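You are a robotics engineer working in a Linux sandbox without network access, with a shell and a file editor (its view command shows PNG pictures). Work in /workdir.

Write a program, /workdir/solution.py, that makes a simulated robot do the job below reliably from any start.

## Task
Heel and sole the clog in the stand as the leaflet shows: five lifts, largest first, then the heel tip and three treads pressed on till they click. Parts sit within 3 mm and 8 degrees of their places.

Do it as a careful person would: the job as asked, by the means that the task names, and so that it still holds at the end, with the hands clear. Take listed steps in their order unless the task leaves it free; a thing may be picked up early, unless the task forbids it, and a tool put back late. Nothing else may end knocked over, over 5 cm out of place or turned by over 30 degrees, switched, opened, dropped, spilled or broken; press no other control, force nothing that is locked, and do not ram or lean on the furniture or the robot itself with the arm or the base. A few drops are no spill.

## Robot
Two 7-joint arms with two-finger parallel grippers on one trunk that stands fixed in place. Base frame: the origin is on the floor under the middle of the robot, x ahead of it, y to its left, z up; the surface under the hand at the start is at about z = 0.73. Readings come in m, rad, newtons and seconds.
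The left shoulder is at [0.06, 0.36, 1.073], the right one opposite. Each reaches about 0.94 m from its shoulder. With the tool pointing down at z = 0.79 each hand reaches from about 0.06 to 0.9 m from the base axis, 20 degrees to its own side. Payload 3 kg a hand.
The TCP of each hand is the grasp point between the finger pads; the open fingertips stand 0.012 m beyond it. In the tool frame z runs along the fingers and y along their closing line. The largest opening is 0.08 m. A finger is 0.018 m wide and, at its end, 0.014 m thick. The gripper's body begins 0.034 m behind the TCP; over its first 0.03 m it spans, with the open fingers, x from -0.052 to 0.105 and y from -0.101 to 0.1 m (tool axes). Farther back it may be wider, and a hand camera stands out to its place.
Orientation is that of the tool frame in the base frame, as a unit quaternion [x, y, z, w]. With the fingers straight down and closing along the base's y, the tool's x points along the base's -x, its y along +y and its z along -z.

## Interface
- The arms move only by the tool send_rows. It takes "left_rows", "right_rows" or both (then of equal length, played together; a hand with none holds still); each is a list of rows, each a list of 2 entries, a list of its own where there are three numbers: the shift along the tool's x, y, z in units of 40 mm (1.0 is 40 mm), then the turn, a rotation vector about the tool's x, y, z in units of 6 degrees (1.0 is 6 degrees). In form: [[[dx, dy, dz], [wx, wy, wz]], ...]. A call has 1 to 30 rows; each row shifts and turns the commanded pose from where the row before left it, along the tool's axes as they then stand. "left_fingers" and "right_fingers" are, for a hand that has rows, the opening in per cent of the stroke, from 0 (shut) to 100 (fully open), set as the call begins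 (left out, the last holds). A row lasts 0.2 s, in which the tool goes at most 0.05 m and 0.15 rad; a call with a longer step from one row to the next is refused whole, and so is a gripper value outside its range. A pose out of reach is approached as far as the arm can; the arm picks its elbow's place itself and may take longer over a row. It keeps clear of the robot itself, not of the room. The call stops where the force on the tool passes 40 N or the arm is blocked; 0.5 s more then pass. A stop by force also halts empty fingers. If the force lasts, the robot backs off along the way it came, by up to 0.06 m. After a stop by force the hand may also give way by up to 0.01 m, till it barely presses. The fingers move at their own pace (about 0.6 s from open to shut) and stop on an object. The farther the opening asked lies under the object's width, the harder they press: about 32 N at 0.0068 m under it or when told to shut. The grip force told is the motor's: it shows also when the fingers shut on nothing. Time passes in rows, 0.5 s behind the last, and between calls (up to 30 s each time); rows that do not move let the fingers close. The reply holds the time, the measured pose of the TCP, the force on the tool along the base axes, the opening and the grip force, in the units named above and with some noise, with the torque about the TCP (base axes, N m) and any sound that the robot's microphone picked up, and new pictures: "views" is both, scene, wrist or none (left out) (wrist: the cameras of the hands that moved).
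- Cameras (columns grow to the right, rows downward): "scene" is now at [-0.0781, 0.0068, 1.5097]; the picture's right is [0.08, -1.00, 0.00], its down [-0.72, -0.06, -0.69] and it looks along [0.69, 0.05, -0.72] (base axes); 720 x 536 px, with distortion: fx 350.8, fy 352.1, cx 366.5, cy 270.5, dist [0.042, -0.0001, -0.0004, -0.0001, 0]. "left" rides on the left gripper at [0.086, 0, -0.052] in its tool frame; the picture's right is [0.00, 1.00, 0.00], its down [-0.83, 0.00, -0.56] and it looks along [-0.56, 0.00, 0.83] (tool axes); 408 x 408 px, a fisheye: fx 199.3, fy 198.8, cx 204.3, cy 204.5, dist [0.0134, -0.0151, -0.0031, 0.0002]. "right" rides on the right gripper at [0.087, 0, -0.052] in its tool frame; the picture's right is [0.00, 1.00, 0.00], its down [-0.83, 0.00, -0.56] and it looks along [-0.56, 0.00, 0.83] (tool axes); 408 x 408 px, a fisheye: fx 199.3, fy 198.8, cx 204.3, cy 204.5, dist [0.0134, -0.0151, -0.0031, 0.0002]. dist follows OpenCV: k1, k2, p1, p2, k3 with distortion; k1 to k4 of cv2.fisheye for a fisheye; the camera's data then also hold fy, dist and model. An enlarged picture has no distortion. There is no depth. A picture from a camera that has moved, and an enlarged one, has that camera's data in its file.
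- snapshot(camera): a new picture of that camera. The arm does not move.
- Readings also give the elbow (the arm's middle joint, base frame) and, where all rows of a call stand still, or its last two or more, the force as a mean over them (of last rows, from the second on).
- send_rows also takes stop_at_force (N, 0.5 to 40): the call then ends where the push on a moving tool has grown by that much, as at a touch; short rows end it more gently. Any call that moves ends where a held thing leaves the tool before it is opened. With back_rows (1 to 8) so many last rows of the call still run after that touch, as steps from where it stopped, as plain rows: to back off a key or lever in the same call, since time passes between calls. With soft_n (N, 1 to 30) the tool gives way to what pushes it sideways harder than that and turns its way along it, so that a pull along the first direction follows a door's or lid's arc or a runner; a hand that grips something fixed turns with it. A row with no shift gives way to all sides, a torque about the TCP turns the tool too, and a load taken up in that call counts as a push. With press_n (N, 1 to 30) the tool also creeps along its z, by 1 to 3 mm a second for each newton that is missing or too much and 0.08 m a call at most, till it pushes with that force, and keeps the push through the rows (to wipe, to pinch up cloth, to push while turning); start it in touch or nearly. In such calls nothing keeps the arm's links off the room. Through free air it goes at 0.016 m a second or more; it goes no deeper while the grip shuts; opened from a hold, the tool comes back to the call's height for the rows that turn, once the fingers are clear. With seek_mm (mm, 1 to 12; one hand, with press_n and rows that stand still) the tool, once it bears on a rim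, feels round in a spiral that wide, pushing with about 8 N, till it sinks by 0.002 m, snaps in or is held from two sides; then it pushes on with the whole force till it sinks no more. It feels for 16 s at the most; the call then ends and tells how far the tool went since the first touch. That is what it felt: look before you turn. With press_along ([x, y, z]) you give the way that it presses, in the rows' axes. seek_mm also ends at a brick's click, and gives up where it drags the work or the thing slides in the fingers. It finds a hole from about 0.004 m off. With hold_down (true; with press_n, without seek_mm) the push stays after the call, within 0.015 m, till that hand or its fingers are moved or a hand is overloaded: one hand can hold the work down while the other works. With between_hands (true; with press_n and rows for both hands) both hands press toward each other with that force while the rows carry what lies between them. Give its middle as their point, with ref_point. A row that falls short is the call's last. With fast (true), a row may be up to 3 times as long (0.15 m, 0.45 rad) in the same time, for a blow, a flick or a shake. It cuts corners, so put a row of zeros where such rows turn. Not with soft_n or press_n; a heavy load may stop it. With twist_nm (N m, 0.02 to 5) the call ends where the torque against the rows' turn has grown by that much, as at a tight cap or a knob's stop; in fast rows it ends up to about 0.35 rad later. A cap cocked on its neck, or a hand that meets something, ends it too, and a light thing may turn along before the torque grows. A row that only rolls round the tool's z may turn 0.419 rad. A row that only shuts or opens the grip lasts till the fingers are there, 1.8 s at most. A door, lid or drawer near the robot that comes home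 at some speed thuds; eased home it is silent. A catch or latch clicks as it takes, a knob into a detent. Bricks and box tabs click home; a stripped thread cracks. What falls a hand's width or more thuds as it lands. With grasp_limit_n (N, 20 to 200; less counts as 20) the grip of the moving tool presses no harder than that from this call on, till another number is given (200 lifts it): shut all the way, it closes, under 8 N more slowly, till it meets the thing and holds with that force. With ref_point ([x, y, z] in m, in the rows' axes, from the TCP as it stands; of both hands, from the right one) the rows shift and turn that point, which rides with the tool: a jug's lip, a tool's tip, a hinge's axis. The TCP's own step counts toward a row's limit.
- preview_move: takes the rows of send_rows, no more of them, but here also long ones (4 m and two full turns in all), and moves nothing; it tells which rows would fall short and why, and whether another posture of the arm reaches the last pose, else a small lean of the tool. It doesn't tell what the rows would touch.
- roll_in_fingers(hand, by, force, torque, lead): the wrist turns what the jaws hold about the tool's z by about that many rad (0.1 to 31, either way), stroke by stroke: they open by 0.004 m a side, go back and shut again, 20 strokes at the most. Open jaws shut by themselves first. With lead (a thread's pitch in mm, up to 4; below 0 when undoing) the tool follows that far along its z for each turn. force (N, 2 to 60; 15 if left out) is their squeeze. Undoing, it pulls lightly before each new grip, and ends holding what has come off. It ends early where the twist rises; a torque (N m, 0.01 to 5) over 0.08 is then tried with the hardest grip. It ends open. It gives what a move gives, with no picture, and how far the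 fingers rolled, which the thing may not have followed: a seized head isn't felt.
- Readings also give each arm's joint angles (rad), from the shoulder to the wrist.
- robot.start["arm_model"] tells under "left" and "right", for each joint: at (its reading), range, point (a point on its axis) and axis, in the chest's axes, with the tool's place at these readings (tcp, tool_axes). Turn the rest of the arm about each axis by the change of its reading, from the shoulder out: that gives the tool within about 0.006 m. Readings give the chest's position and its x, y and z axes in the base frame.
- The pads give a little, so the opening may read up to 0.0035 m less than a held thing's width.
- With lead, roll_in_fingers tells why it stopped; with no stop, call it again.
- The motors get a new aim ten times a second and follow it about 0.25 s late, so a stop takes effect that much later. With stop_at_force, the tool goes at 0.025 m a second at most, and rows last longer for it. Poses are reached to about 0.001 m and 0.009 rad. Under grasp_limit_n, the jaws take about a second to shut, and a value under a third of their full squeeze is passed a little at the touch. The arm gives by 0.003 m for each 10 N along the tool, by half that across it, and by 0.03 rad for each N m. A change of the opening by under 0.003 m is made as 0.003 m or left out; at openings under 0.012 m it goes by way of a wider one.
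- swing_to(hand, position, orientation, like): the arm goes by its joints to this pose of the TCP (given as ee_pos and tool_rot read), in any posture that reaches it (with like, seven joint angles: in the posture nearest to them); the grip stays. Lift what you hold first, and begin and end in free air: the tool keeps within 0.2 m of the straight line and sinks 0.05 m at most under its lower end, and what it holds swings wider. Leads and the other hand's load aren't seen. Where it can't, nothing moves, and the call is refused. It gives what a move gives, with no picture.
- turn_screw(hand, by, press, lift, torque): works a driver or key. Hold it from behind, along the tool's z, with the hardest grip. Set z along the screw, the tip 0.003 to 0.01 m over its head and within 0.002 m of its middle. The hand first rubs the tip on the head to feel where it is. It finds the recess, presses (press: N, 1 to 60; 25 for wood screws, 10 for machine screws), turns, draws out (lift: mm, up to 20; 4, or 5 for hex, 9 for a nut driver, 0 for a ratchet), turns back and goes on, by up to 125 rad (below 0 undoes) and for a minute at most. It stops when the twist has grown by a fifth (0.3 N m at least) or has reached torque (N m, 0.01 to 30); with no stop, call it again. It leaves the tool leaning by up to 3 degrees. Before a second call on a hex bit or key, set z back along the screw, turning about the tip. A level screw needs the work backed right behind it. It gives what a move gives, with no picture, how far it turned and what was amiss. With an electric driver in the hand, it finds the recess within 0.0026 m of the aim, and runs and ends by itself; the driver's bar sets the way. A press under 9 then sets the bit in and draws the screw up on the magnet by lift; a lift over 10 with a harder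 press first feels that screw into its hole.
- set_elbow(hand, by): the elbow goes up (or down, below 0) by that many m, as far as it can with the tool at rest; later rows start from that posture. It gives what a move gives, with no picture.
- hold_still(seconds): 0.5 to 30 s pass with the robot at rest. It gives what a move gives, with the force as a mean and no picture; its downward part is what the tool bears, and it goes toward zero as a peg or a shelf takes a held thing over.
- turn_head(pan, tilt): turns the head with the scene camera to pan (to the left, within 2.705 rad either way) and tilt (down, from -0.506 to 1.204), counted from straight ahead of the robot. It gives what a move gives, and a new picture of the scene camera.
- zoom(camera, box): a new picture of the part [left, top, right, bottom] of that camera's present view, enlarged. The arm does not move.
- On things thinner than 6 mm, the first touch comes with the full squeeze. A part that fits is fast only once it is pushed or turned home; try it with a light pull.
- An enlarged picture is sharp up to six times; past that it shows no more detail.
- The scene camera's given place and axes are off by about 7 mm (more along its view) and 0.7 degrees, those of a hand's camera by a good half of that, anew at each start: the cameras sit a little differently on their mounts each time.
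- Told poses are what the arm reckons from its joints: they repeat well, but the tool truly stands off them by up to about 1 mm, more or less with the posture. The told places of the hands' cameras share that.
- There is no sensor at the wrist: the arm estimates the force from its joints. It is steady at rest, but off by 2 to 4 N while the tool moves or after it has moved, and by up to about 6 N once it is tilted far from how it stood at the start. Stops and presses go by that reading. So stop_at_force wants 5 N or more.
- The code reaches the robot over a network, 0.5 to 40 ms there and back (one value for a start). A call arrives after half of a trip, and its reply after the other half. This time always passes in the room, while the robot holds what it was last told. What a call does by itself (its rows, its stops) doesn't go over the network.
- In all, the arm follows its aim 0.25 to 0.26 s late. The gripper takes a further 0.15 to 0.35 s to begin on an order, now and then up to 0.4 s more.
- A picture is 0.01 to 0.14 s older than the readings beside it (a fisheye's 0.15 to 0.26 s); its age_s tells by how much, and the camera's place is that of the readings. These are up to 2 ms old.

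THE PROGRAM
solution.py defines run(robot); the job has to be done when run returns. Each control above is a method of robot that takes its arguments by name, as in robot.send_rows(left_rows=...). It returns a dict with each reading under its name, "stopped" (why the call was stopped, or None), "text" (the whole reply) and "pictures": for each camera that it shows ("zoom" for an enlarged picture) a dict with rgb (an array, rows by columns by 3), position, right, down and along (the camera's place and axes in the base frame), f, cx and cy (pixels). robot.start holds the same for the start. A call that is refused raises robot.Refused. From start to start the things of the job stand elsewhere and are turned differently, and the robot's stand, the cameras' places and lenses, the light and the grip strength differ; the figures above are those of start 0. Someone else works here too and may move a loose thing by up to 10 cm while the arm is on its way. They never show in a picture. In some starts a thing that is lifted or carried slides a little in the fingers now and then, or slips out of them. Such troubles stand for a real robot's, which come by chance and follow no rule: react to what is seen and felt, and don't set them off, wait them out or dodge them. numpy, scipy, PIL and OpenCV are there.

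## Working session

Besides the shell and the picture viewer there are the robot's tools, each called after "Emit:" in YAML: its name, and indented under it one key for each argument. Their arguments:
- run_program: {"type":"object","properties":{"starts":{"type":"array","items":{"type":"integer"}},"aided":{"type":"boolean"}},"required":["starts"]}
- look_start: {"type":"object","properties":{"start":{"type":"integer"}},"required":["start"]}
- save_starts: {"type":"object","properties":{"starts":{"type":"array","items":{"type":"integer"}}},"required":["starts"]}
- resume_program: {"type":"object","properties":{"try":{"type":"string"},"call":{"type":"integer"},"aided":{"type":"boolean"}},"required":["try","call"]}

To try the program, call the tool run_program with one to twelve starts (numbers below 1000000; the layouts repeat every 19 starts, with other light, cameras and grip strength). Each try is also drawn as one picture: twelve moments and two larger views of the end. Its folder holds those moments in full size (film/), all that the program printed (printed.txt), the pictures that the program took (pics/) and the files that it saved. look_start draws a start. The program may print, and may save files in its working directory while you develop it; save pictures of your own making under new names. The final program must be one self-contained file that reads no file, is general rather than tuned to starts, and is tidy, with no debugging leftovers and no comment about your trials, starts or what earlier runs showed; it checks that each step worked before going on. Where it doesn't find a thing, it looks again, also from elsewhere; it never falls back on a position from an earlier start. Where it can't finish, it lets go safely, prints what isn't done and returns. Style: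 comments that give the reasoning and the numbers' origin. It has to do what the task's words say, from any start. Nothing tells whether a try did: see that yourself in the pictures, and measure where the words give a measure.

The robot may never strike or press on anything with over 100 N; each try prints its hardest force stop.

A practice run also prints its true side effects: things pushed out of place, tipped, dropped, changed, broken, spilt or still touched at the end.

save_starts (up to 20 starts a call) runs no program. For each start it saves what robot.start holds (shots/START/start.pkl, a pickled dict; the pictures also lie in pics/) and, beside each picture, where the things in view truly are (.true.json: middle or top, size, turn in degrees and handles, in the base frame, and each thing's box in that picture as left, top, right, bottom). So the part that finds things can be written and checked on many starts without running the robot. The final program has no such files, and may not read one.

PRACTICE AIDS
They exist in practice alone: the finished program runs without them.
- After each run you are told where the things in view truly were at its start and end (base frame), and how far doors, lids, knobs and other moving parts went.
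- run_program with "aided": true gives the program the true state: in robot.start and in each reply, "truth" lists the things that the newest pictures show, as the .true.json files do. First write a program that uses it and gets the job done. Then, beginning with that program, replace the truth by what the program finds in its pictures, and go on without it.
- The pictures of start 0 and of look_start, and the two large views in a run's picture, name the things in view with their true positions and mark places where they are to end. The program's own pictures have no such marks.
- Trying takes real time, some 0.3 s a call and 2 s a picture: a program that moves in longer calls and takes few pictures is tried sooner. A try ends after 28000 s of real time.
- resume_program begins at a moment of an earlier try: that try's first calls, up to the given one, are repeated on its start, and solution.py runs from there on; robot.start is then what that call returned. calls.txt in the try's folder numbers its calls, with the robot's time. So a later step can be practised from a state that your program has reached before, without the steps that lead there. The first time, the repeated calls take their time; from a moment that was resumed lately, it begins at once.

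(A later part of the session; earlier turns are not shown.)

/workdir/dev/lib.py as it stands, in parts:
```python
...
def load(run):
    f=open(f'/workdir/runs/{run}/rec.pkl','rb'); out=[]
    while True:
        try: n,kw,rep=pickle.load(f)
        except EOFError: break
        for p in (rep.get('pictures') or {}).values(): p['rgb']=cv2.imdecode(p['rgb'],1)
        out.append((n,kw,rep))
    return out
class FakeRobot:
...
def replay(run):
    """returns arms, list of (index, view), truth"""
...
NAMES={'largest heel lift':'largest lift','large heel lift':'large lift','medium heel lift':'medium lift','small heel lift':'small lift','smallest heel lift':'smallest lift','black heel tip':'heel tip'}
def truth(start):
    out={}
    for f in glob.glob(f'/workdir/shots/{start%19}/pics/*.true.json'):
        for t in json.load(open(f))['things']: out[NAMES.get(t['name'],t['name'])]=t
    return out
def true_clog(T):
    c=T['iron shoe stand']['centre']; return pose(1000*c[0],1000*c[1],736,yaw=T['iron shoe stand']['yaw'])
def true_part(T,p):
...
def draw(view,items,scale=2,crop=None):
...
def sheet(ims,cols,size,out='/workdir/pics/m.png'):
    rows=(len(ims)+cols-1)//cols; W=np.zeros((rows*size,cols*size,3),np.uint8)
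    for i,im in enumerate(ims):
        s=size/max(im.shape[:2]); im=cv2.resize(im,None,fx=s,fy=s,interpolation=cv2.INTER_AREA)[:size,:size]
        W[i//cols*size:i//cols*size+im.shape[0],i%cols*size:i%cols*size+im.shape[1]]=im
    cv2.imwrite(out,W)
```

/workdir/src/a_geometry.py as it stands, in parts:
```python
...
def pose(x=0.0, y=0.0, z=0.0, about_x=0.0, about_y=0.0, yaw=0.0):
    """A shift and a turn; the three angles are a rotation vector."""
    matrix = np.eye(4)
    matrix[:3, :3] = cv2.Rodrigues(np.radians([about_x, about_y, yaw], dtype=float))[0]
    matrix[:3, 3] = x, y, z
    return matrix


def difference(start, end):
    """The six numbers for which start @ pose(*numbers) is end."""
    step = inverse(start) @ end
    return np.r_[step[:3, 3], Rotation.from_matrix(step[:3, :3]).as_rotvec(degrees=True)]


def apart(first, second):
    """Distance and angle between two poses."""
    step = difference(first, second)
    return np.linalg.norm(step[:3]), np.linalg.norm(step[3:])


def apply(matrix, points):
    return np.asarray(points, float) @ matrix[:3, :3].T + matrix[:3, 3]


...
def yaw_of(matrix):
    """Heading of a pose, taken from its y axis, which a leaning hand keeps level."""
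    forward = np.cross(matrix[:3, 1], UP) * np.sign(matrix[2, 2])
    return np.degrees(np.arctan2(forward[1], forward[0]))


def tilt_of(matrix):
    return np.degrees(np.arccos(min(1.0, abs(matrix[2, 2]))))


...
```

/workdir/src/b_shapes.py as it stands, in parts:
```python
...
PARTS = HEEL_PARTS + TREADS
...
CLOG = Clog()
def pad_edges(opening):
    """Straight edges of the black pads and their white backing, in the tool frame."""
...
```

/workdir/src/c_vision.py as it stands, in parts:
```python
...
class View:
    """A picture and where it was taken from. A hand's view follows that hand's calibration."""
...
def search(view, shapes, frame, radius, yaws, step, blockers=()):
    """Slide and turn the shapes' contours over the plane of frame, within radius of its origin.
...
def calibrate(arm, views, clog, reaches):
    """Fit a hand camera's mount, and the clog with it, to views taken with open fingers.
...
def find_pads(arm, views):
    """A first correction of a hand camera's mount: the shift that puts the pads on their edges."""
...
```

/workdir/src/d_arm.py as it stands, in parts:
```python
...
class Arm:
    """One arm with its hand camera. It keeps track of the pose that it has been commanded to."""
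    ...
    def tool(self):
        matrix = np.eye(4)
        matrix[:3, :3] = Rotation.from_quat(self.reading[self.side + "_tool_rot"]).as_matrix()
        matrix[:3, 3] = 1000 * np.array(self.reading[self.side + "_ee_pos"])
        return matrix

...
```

View /workdir/pics/m.png

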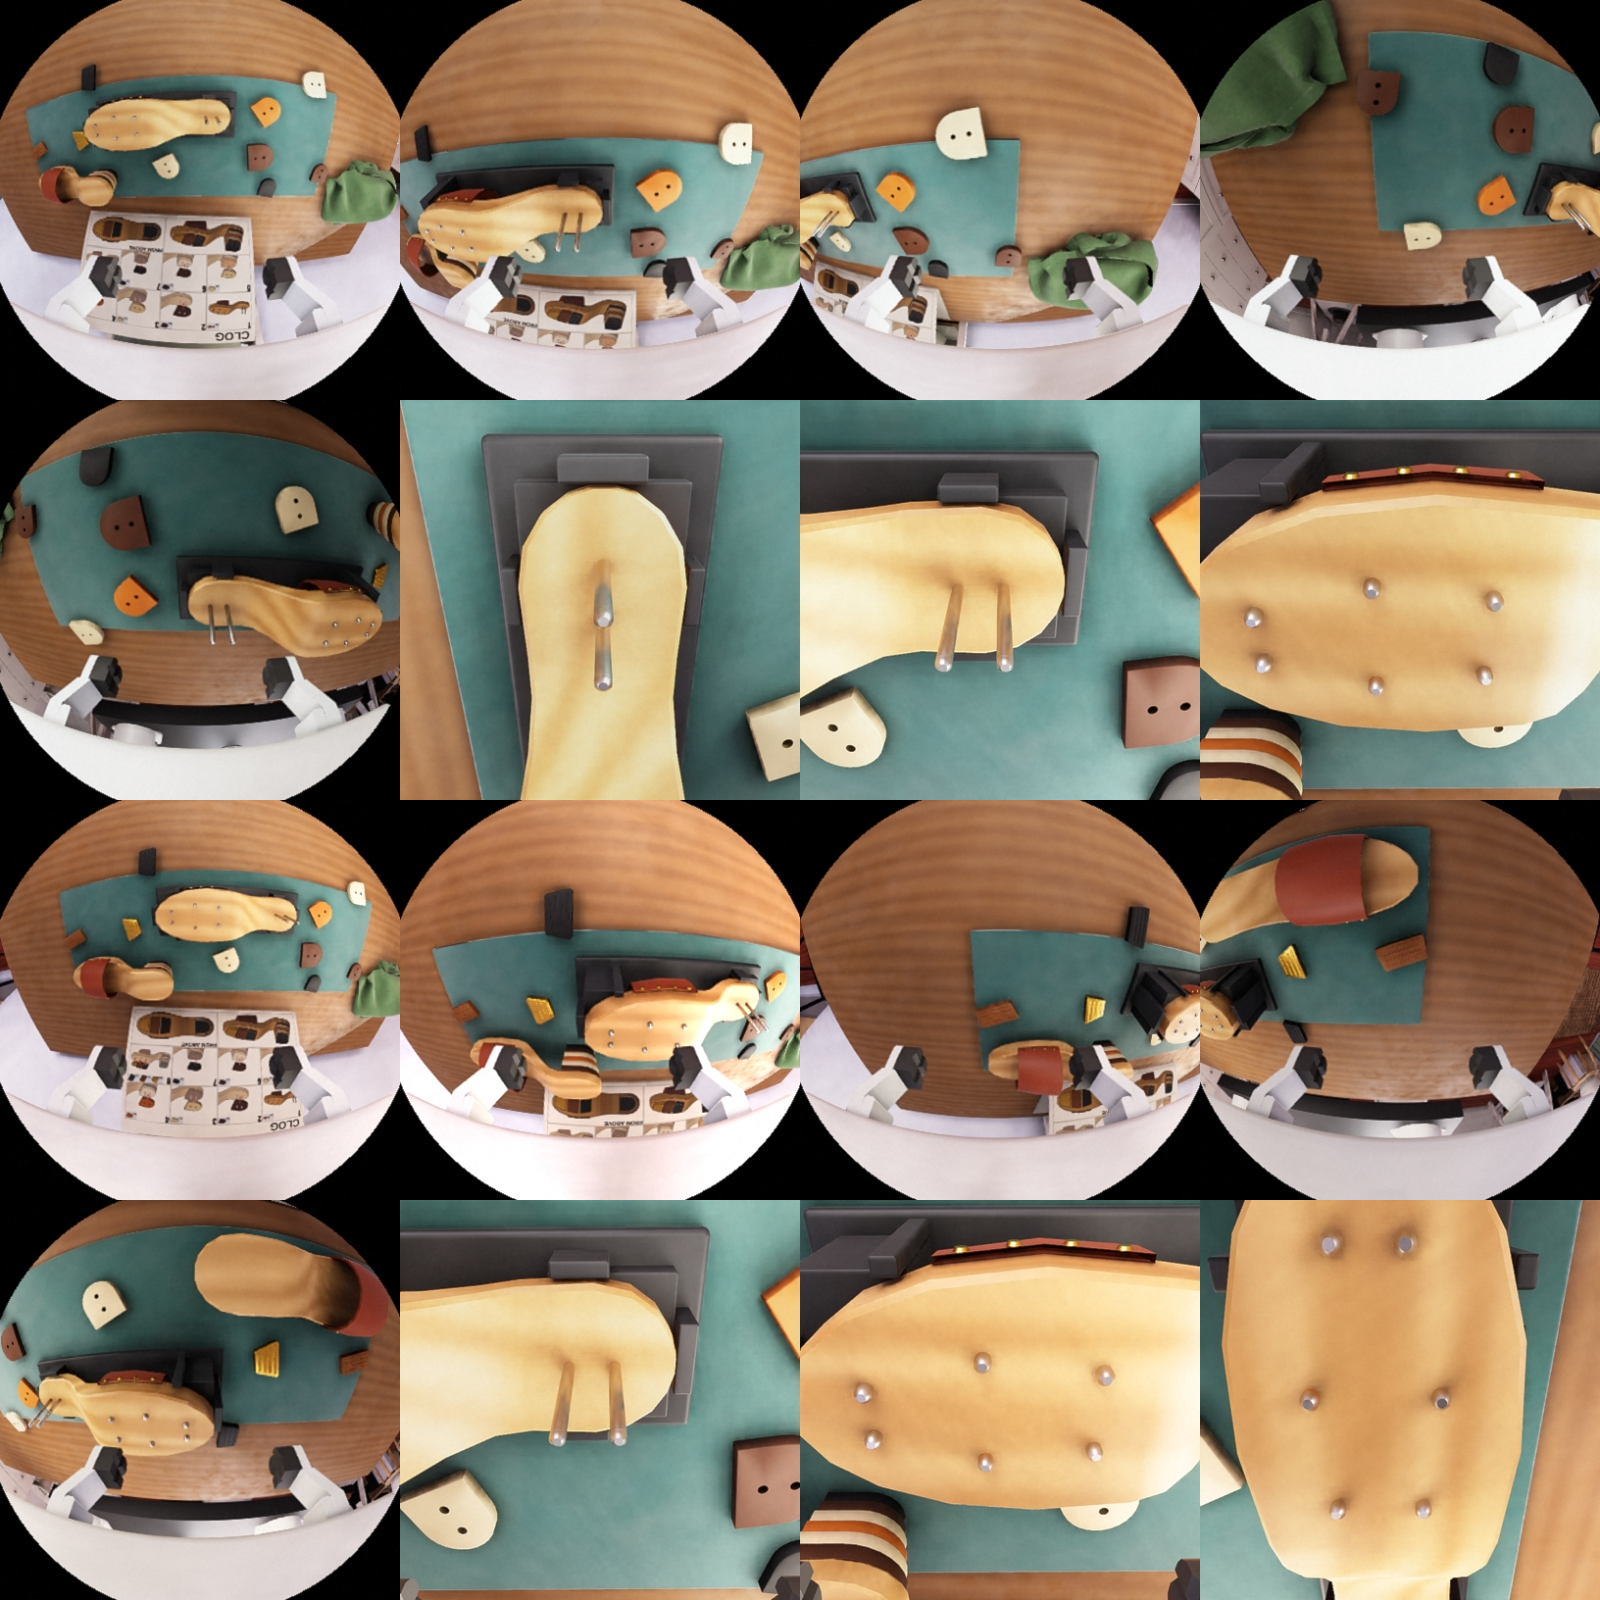

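```bash
cd /workdir && sed -i "s/c=T\['iron shoe stand'\]\['centre'\]; return pose(1000\*c\[0\],1000\*c\[1\],736,yaw=T\['iron shoe stand'\]\['yaw'\])/t=T['unfinished wooden clog']; c=t['centre']; return pose(1000*c[0],1000*c[1],736,yaw=t['yaw'])/" dev/lib.py && python3 - <<'EOF'
import sys; sys.path.insert(0,'/workdir/dev')
from lib import *
ims=[]
for s in range(19):
    st=pickle.load(open(f'shots/{s}/start.pkl','rb')); r=FakeRobot(st); T=truth(s); c=true_clog(T)
    arms=[Arm(r,k) for k in('left','right')]
    print(s,c[:2,3],[ (np.round(a.tool[:3,3]).tolist(),round(yaw_of(a.tool)),round(tilt_of(a.tool))) for a in arms],[p.name for p in PARTS if p.name not in T])
    if s in (1,10,14):
        for a in arms: ims.append(draw(View(st['pictures'][a.side],a),[(CLOG,c,(0,0,255))],1))
        ims.append(draw(View(st['pictures']['scene']),[(CLOG,c,(0,0,255))],1)[100:450,190:540])
sheet(ims,3,380)
EOF
```

```text
0 [625.  30.] [([548.0, 335.0, 1123.0], 180, 0), ([540.0, -131.0, 1115.0], 180, 0)] []
1 [ 675. -120.] [([577.0, 199.0, 1056.0], 180, 0), ([513.0, -391.0, 1096.0], -180, 0)] []
2 [ 625. -120.] [([675.0, 151.0, 1075.0], -180, 0), ([434.0, -342.0, 1049.0], -180, 0)] []
3 [675.  30.] [([456.0, 283.0, 1058.0], -180, 0), ([563.0, -152.0, 1136.0], 180, 0)] []
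4 [575. -20.] [([555.0, 303.0, 1040.0], 180, 0), ([573.0, -174.0, 1077.0], 180, 0)] []
5 [625. -70.] [([652.0, 138.0, 1075.0], 180, 0), ([543.0, -261.0, 1044.0], -180, 0)] []
6 [675. -70.] [([671.0, 152.0, 1097.0], -180, 0), ([507.0, -303.0, 1093.0], -180, 0)] []
7 [ 725. -120.] [([617.0, 186.0, 1032.0], 180, 0), ([551.0, -256.0, 1109.0], -180, 0)] []
8 [575.  80.] [([442.0, 338.0, 1100.0], -180, 0), ([673.0, -139.0, 1084.0], -180, 0)] []
9 [575.  30.] [([572.0, 252.0, 1120.0], 180, 0), ([513.0, -188.0, 1116.0], -180, 0)] []
10 [575.  30.] [([561.0, 322.0, 1067.0], -180, 0), ([560.0, -158.0, 1068.0], -180, 0)] []Traceback (most recent call last):
  File "<stdin>", line 5, in <module>
  File "/workdir/dev/lib.py", line 32, in true_clog
    t=T['unfinished wooden clog']; c=t['centre']; return pose(1000*c[0],1000*c[1],736,yaw=t['yaw'])
      ~^^^^^^^^^^^^^^^^^^^^^^^^^^
KeyError: 'unfinished wooden clog'
```

```bash
cd /workdir && python3 - <<'EOF'
import re
s=open('dev/lib.py').read()
s=s.replace("t=T['unfinished wooden clog']; c=t['centre']; return pose(1000*c[0],1000*c[1],736,yaw=t['yaw'])","t=T['teal work mat']; c=t['centre']; return pose(1000*c[0]-55,1000*c[1],736,yaw=t['yaw'])")
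open('dev/lib.py','w').write(s)
EOF
python3 - <<'EOF'
import sys; sys.path.insert(0,'/workdir/dev')
from lib import *
ims=[]
for s in range(11,19):
    st=pickle.load(open(f'shots/{s}/start.pkl','rb')); r=FakeRobot(st); T=truth(s); c=true_clog(T)
    arms=[Arm(r,k) for k in('left','right')]
    print(s,c[:2,3],[ (np.round(a.tool[:3,3]).tolist(),round(yaw_of(a.tool)),round(tilt_of(a.tool))) for a in arms],[p.name for p in PARTS if p.name not in T])
    if s in (11,14,17):
        for a in arms: ims.append(draw(View(st['pictures'][a.side],a),[(CLOG,c,(0,0,255))],1))
        ims.append(draw(View(st['pictures']['scene']),[(CLOG,c,(0,0,255))],1)[100:450,190:540])
sheet(ims,3,380)
EOF
```

```text
Traceback (most recent call last):
  File "<stdin>", line 5, in <module>
  File "/workdir/dev/lib.py", line 32, in true_clog
    t=T['teal work mat']; c=t['centre']; return pose(1000*c[0]-55,1000*c[1],736,yaw=t['yaw'])
      ~^^^^^^^^^^^^^^^^^
KeyError: 'teal work mat'
```

View /workdir/pics/m.png

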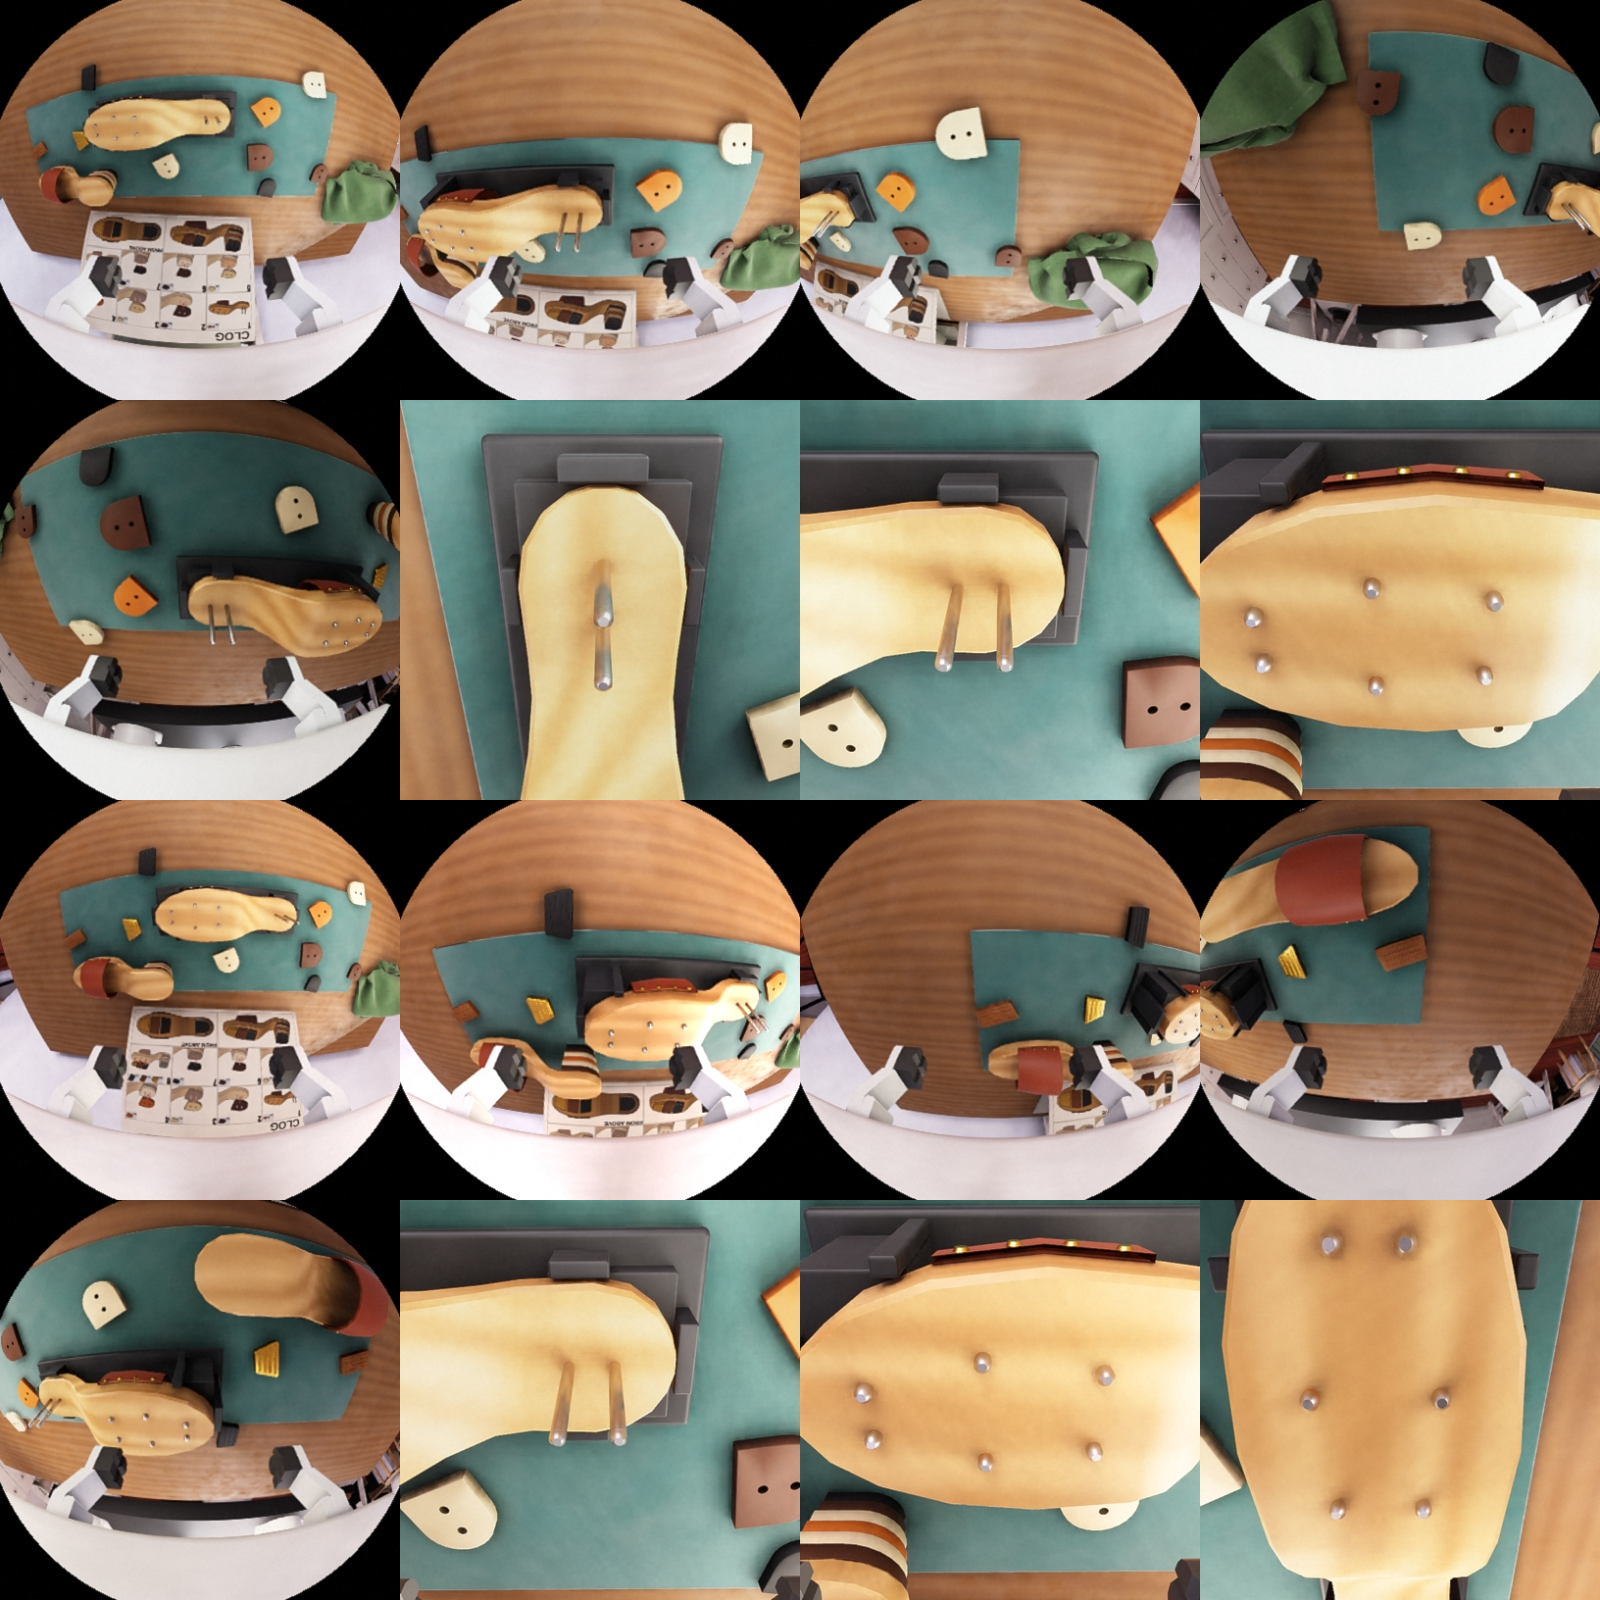

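```bash
cd /workdir && python3 - <<'EOF'
s=open('dev/lib.py').read()
s=s.replace("t=T['teal work mat']; c=t['centre']; return pose(1000*c[0]-55,1000*c[1],736,yaw=t['yaw'])",
"""for k,dx,dy in (('unfinished wooden clog',0,0),('iron shoe stand',0,0),('teal work mat',55,0),('finished wooden clog',127,-225)):
        if k in T: t=T[k]; c=t['centre']; return pose(1000*c[0]-dx,1000*c[1]-dy,736,yaw=t['yaw'])""")
open('dev/lib.py','w').write(s)
EOF
python3 - <<'EOF'
import sys; sys.path.insert(0,'/workdir/dev')
from lib import *
ims=[]
for s in range(11,19):
    st=pickle.load(open(f'shots/{s}/start.pkl','rb')); r=FakeRobot(st); T=truth(s); c=true_clog(T)
    arms=[Arm(r,k) for k in('left','right')]
    print(s,c[:2,3],[ (np.round(a.tool[:3,3]).tolist(),round(yaw_of(a.tool)),round(tilt_of(a.tool))) for a in arms],[p.name for p in PARTS if p.name not in T])
    if s in (11,14):
        for a in arms: ims.append(draw(View(st['pictures'][a.side],a),[(CLOG,c,(0,0,255))],1))
        ims.append(draw(View(st['pictures']['scene']),[(CLOG,c,(0,0,255))],1)[100:450,190:540])
sheet(ims,3,380)
EOF
```

```text
Traceback (most recent call last):
  File "<stdin>", line 7, in <module>
TypeError: 'NoneType' object is not subscriptable
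```

```bash
cd /workdir && ls shots/11 shots/11/pics shots/12/pics; python3 -c "
import json,glob
for s in range(19):
    print(s,[len(json.load(open(f))['things']) for f in sorted(glob.glob(f'shots/{s}/pics/*.true.json'))],end='; ')
"; cat shots/11/pics/000_scene.true.json | head -c 1500
```

```text
shots/11:
pics
start.pkl

shots/11/pics:
000_left.json
000_left.png
000_left.true.json
000_right.json
000_right.png
000_right.true.json
000_scene.json
000_scene.png
000_scene.true.json

shots/12/pics:
000_left.json
000_left.png
000_left.true.json
000_right.json
000_right.png
000_right.true.json
000_scene.json
000_scene.png
000_scene.true.json
0 [13, 13, 13]; 1 [11, 11, 11]; 2 [15, 15, 15]; 3 [12, 12, 12]; 4 [15, 15, 15]; 5 [13, 13, 13]; 6 [14, 14, 14]; 7 [12, 12, 12]; 8 [14, 14, 14]; 9 [13, 13, 13]; 10 [14, 14, 14]; 11 [9, 9, 9]; 12 [13, 13, 13]; 13 [13, 13, 13]; 14 [15, 15, 15]; 15 [15, 15, 15]; 16 [14, 14, 14]; 17 [12, 12, 12]; 18 [14, 14, 14]; {"time_s": 0.0, "things": [{"name": "largest heel lift", "centre": [0.791, 0.028, 0.741], "size": [0.055, 0.058, 0.01], "yaw": 176.0, "tilt": 0, "foot_top_z": [0.736, 0.746], "box": [333, 231, 348, 242]}, {"name": "large heel lift", "centre": [0.589, 0.21, 0.739], "size": [0.053, 0.054, 0.01], "yaw": 77.0, "tilt": 9, "foot_top_z": [0.729, 0.749], "box": [281, 270, 298, 285]}, {"name": "medium heel lift", "centre": [0.858, 0.271, 0.741], "size": [0.051, 0.05, 0.01], "yaw": -172.0, "tilt": 0, "foot_top_z": [0.736, 0.746], "box": [275, 224, 288, 235]}, {"name": "small heel lift", "centre": [0.796, -0.065, 0.741], "size": [0.049, 0.046, 0.01], "yaw": 60.0, "tilt": 0, "foot_top_z": [0.736, 0.746], "box": [358, 229, 369, 232]}, {"name": "smallest heel lift", "centre": [0.68, 0.168, 0.741], "size": [0.047, 0.042, 0.01], "yaw": 11.0, "tilt":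 0, "foot_top_z": [0.736, 0.746], "box": [297, 253, 310, 264]}, {"name": "black heel tip", "centre": [0.838, 0.19, 0.741], "size": [0.045, 0.038, 0.01], "yaw": -131.0, "tilt": 0, "foot_top_z": [0.736, 0.746], "box": [296, 227, 308, 237]}, {"name": "ball tread", "centre": [0.739, -0.4, 0.738], "size": [0.03, 0.058, 0.01], "yaw": -102.0, "tilt": 12, "foot_top_z": [0.73, 0.746], "box": [444, 234, 453, 246]}, {"name": "front tread", "centre": [0.585, -0.32, 0.739], "size": [0.03, 0.058, 0.01], "yaw": 109.0, "tilt": 8, "foot_top_z": [0.73, 0.748], "box": [432, 261, 446, 277]}, {"name": "toe plate", "centre": [0.45, -0.156, 0.735], "size": [0.03, 0.05, 
```

```bash
cd /workdir && cat runs/010_start11/printed.txt | head -40; ls runs/010_start11; python3 - <<'EOF'
import sys; sys.path.insert(0,'/workdir/dev')
from lib import *
calls=load('010_start11')
T={}
for n,kw,rep in calls:
    for t in rep.get('truth') or []: T[t['name']]=t
print([(k,v['centre']) for k,v in T.items()])
EOF
```

```text
((716.0, -22.0), (704.0, 244.0), 90.0)
780 643 True; 790 652 True; 800 662 True; 810 672 True; 820 682 True; 830 692 True; 840 702 True; 850 712 True; 860 721 True; 870 731 False; calls.txt
film
film.png
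pics
printed.txt
rec.pkl
solution.py
[('largest heel lift', [0.791, 0.028, 0.741]), ('large heel lift', [0.589, 0.21, 0.739]), ('medium heel lift', [0.858, 0.271, 0.741]), ('small heel lift', [0.796, -0.065, 0.741]), ('smallest heel lift', [0.68, 0.168, 0.741]), ('black heel tip', [0.838, 0.19, 0.741]), ('ball tread', [0.739, -0.4, 0.738]), ('front tread', [0.585, -0.32, 0.739]), ('toe plate', [0.45, -0.156, 0.735]), ('unfinished wooden clog', [0.675, -0.02, 0.792]), ('iron shoe stand', [0.675, -0.02, 0.774]), ('teal work mat', [0.73, -0.02, 0.733]), ('clog leaflet', [1.014, 0.023, 0.863]), ('finished wooden clog', [0.802, -0.245, 0.778]), ('green shorts', [0.846, 0.512, 0.763])]
```

```bash
cd /workdir && python3 - <<'EOF'
import sys,os; sys.path.insert(0,'/workdir/dev')
from lib import *
ALL={}
for s in range(19):
    T=truth(s)
    if os.path.exists(f'runs/010_start{s}'):
        for n,kw,rep in load(f'010_start{s}'):
            for t in rep.get('truth') or []: T.setdefault(NAMES.get(t['name'],t['name']),t)
    ALL[s]=T
json.dump(ALL,open('dev/truth.json','w'))
s=open('dev/lib.py').read()
i=s.index('def truth(start):'); j=s.index('def true_clog')
s=s[:i]+"def truth(start): return json.load(open('/workdir/dev/truth.json'))[str(start%19)]\n"+s[j:]
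open('dev/lib.py','w').write(s)
EOF
python3 - <<'EOF'
import sys; sys.path.insert(0,'/workdir/dev')
from lib import *
ims=[]
for s in range(11,19):
    st=pickle.load(open(f'shots/{s}/start.pkl','rb')); r=FakeRobot(st); T=truth(s); c=true_clog(T)
    arms=[Arm(r,k) for k in('left','right')]
    print(s,c[:2,3],[ (np.round(a.tool[:3,3]).tolist(),round(yaw_of(a.tool)),round(tilt_of(a.tool))) for a in arms],[p.name for p in PARTS if p.name not in T])
    if s in (11,14):
        for a in arms: ims.append(draw(View(st['pictures'][a.side],a),[(CLOG,c,(0,0,255))],1))
        ims.append(draw(View(st['pictures']['scene']),[(CLOG,c,(0,0,255))],1)[100:450,190:540])
sheet(ims,3,380)
print(set(k for s in range(19) for k in truth(s)))
EOF
```

```text
11 [675. -20.] [([617.0, 262.0, 1139.0], -180, 0), ([464.0, -271.0, 1121.0], -180, 0)] []
12 [625. -20.] [([657.0, 218.0, 1089.0], -180, 0), ([609.0, -222.0, 1043.0], 180, 0)] []
13 [575. -70.] [([558.0, 196.0, 1083.0], -180, 0), ([543.0, -339.0, 1037.0], -180, 0)] []
14 [575. -20.] [([586.0, 358.0, 1034.0], 180, 0), ([638.0, -199.0, 1054.0], -180, 0)] []
15 [575. -70.] [([579.0, 272.0, 1103.0], -180, 0), ([596.0, -309.0, 1070.0], -180, 0)] []
16 [575. -20.] [([598.0, 277.0, 1062.0], 180, 0), ([557.0, -257.0, 1084.0], -180, 0)] []
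17 [625.  80.] [([510.0, 386.0, 1093.0], -180, 0), ([549.0, -157.0, 1106.0], -180, 0)] []
18 [575. -70.] [([598.0, 160.0, 1047.0], -180, 0), ([462.0, -271.0, 1038.0], -180, 0)] []
{'teal work mat', 'largest lift', 'clog leaflet', 'ball tread', 'large lift', 'toe plate', 'small lift', 'front tread', 'unfinished wooden clog', 'iron shoe stand', 'finished wooden clog', 'green shorts', 'smallest lift', 'medium lift', 'heel tip'}
```

View /workdir/pics/m.png

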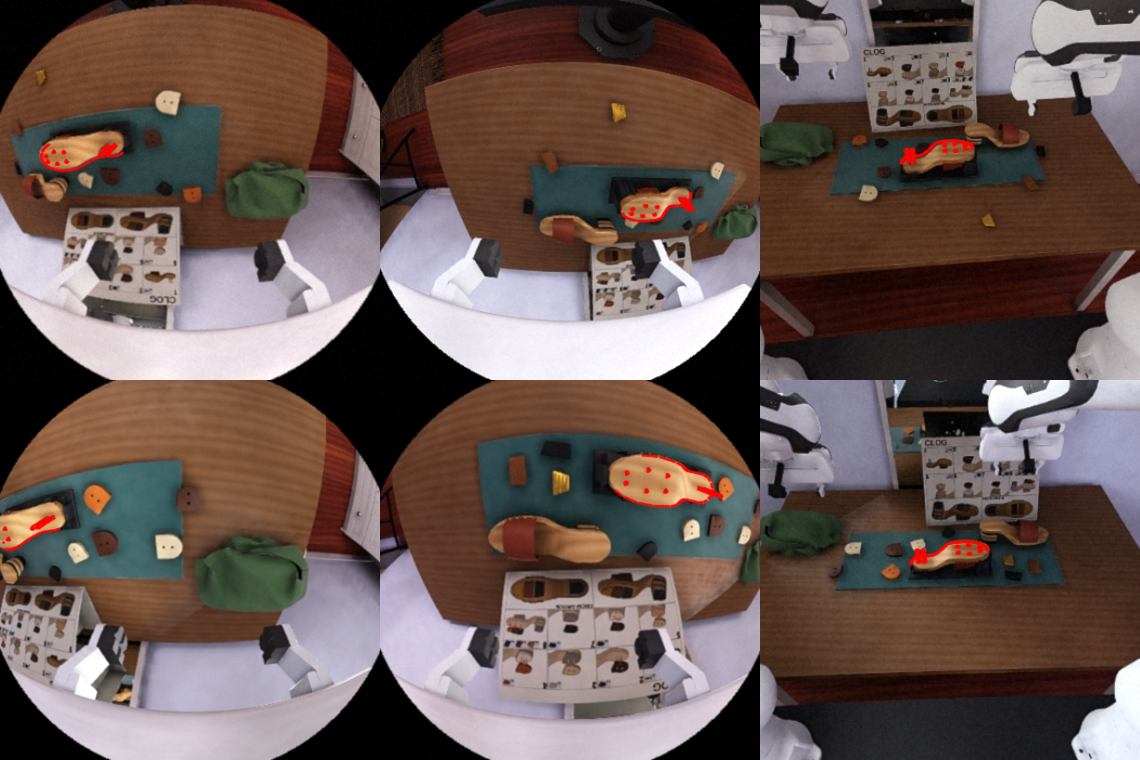

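```bash
cd /workdir && cat > dev/t1.py <<'EOF'
import sys; sys.path.insert(0,'/workdir/dev')
from lib import *
for s in map(int,sys.argv[1:]):
    arms,views,calls=replay(f'010_start{s}'); T=truth(s); c=true_clog(T)
    for side,a in arms.items():
        vs=[v for v in views[3:] if v.cam==side]
        wide=[v for v in vs if v.kind!='zoom']
        t=time.time(); find_pads(a,wide); t1=time.time()
        d0=difference(a.told_mount,a.mount)
        res=[]
        for dx in (-120,-60,0,60,120):
          for dy in (-180,-120,-60,0,60,120,180):
            res+=search(wide[0],[CLOG],pose(c[0,3]+dx+11,c[1,3]+dy+13,736),30,[-96,-93,-90,-87,-84,84,87,90,93,96],3)[:1]
        res.sort(key=lambda r:-r[0]); t2=time.time()
        other=[r for r in res if apart(r[2],c)[0]>25 or apart(r[2],c)[1]>30][0]
        clog,ag=calibrate(a,wide,res[0][2],(8,5,3,2,1.2))
        d1=difference(a.told_mount,a.mount); e1=difference(c,clog)
        clog,ag2=calibrate(a,vs,clog,(2,1.2,0.8,0.8))
        print(s,side,'pads',d0[:3],'search %.2f/%.2f'%(res[0][0],other[0]),difference(c,res[0][2])[[0,1,5]],'t %.1f %.1f %.1f'%(t1-t,t2-t1,time.time()-t2))
        print('    wide ',d1,e1,'%.2f'%ag); print('    all  ',difference(a.told_mount,a.mount),difference(c,clog),'%.2f'%ag2)
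EOF
python3 dev/t1.py 0 1 2
```

```text
0 left pads [ 5.25 -0.75  4.5 ] search 0.55/0.47 [ 2. -1.  0.] t 0.1 0.7 0.2
    wide  [ 5.49 -0.21  3.98  0.11  0.1   0.22] [ 0.23 -0.43 -0.1  -0.15  0.05 -0.28] 0.81
    all   [ 5.38 -0.26  3.93  0.1   0.11  0.2 ] [ 0.08 -0.23 -0.06 -0.03  0.12 -0.26] 0.78
0 right pads [1.5 6.  3. ] search 0.57/0.48 [ 5. -4.  0.] t 0.1 0.7 0.2
    wide  [ 2.03  5.38  4.   -0.63  0.02  0.28] [-0.11 -1.23 -0.99  0.17  0.18  0.11] 0.79
    all   [ 2.14  5.15  4.01 -0.74 -0.05  0.35] [-0.22 -0.88 -0.44  0.06  0.17  0.08] 0.75
1 left pads [ 3.    0.75 -6.  ] search 0.53/0.46 [ 2. -4.  0.] t 0.1 0.7 0.2
    wide  [ 2.28  0.4  -5.51 -0.2   0.23  0.01] [ 1.03  0.17  0.51  0.08 -0.05 -0.14] 0.80
    all   [ 2.08  0.34 -5.5  -0.23  0.28 -0.02] [ 0.86  0.27  0.64  0.01 -0.06 -0.18] 0.79
1 right pads [ 0.75 -1.5   3.  ] search 0.61/0.42 [2. 2. 0.] t 0.1 0.7 0.2
    wide  [ 2.04 -1.48  3.01 -0.07 -0.58  0.18] [-0.84  1.39  0.15  0.15  0.2  -0.02] 0.77
    all   [ 1.69 -1.54  2.88 -0.05 -0.49  0.1 ] [-1.33  1.19  0.16  0.18  0.16  0.05] 0.73
2 left pads [ 3.   -2.25 -4.5 ] search 0.56/0.47 [ 2. -1.  0.] t 0.1 0.8 0.2
    wide  [ 2.8  -2.23 -3.78 -0.28  0.18 -0.06] [-0.04  0.16  0.53 -0.19 -0.03 -0.18] 0.78
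    all   [ 2.72 -2.26 -3.81 -0.28  0.17 -0.09] [ 0.01  0.32  0.52 -0.08 -0.   -0.14] 0.78
2 right pads [0.  1.5 7.5] search 0.59/0.46 [-1. -1.  0.] t 0.1 0.7 0.2
    wide  [ 0.28  1.3   7.11 -0.14 -0.3  -0.  ] [-0.09 -0.26 -1.14  0.03  0.12  0.08] 0.79
    all   [ 0.1   1.1   6.92 -0.17 -0.28 -0.02] [-0.51 -0.27 -0.78  0.08  0.1   0.02] 0.70
```

```bash
cd /workdir && python3 dev/t1.py 3 7 8 10 11 14 17 | grep -v wide
```

```text
3 left pads [-3.75  1.5   0.  ] search 0.59/0.40 [ 2. -1.  0.] t 0.1 0.8 0.2
    all   [-3.28  1.67 -0.8   0.2  -0.34  0.08] [ 0.99 -1.08 -0.12 -0.22  0.01 -0.35] 0.73
3 right pads [ 0.   -0.75 12.  ] search 0.61/0.42 [ 5. -4.  0.] t 0.1 0.8 0.2
    all   [-0.53 -1.4  12.92 -0.51  0.46  0.45] [-0.4  -0.37  0.43  0.11  0.37  0.17] 0.74
7 left pads [-3.75 -2.25  0.  ] search 0.56/0.46 [ 2. -4.  0.] t 0.1 0.8 0.2
    all   [-3.16 -2.53  0.54 -0.34 -0.3  -0.27] [ 1.2  -0.75  0.74 -0.09 -0.31 -0.39] 0.78
7 right pads [ 3.   -0.75  9.  ] search 0.58/0.45 [2. 2. 0.] t 0.1 0.8 0.2
    all   [ 2.92 -0.71  8.33  0.02  0.06  0.01] [-0.64  0.16 -0.08  0.03  0.14 -0.13] 0.73
8 left pads [ 2.25 -0.75  7.5 ] search 0.52/0.44 [ 2. -4.  0.] t 0.1 0.8 0.2
    all   [ 2.07 -1.13  8.3  -0.32  0.21  0.36] [-0.36 -0.23 -0.48 -0.04  0.09 -0.14] 0.77
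8 right pads [4.5  2.25 3.  ] search 0.59/0.46 [ 5. -1.  0.] t 0.1 0.8 0.2
    all   [ 2.62  2.75  2.92  0.15  0.64 -0.26] [-0.58 -0.41 -0.17  0.03  0.24  0.2 ] 0.81
10 left pads [-1.5  0.   3. ] search 0.56/0.46 [ 2. -1.  0.] t 0.1 0.7 0.1
    all   [-1.29 -0.53  3.02 -0.38 -0.02 -0.05] [ 0.29  1.67  0.33  0.   -0.31  0.4 ] 0.79
10 right pads [1.5  0.75 0.  ] search 0.56/0.44 [-1. -1.  0.] t 0.1 0.7 0.2
    all   [ 0.85  0.27  0.18 -0.25  0.08 -0.24] [-0.03  0.39 -0.12  0.2  -0.02  0.07] 0.75
11 left pads [3.  1.5 4.5] search 0.56/0.44 [ 5. -4.  0.] t 0.1 0.7 0.2
    all   [ 3.04  1.09  5.61 -0.43  0.08  0.19] [ 0.27  0.16  0.28  0.11 -0.08 -0.17] 0.74
11 right pads [ 3.   1.5 -1.5] search 0.58/0.43 [-1. -1.  0.] t 0.1 0.8 0.2
    all   [ 2.27  0.82 -1.76 -0.17  0.07 -0.34] [-0.21 -0.02 -0.32  0.12  0.28 -0.03] 0.73
14 left pads [-1.5 -1.5  3. ] search 0.53/0.46 [-1. -1.  0.] t 0.1 0.7 0.1
    all   [-2.82 -0.98  3.02  0.13  0.39 -0.56] [ 0.76  0.47  0.96 -0.03 -0.1   0.21] 0.83
14 right pads [ 2.25 -3.    4.5 ] search 0.56/0.47 [ 2. -4.  0.] t 0.1 0.7 0.2
    all   [ 0.98 -2.75  5.32 -0.03  0.45 -0.33] [-0.45 -0.39 -0.76  0.06  0.31 -0.07] 0.71
17 left pads [-4.5 -1.5  6. ] search 0.51/0.45 [-4. -1.  0.] t 0.1 0.7 0.1
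    all   [-5.06 -1.8   6.5  -0.13 -0.01 -0.31] [-0.43  0.92  0.09 -0.03 -0.    0.33] 0.71
17 right pads [-4.5 -4.5  3. ] search 0.56/0.43 [ 2. -1.  0.] t 0.1 0.7 0.1
    all   [-4.47 -4.17  3.28  0.17 -0.    0.41] [-0.72 -0.45 -1.04  0.05  0.04 -0.04] 0.77
```

```bash
cd /workdir && cat >> dev/lib.py <<'EOF'
def calibrated(s):
    arms,views,calls=replay(f'010_start{s}'); T=truth(s); c=true_clog(T); clogs={}
    for side,a in arms.items():
        vs=[v for v in views[3:] if v.cam==side]; wide=[v for v in vs if v.kind!='zoom']
        find_pads(a,wide)
        clog,ag=calibrate(a,wide,c,(8,5,3,2,1.2)); clogs[side],ag=calibrate(a,vs,clog,(2,1.2,0.8,0.8))
    return arms,views[3:],clogs,T
EOF
python3 - <<'EOF'
import sys; sys.path.insert(0,'/workdir/dev')
from lib import *
arms,views,clogs,T=calibrated(3)
vs=[v for v in views if v.kind=='zoom'][:3]+[v for v in views if v.kind!='zoom'][1:2]
sheet([draw(v,[(CLOG,clogs[v.cam],(255,0,0)),(apply(v.tool,pad_edges(80)[0]),(0,0,255))],2) for v in vs],2,700)
EOF
```

```text
(no output)
```

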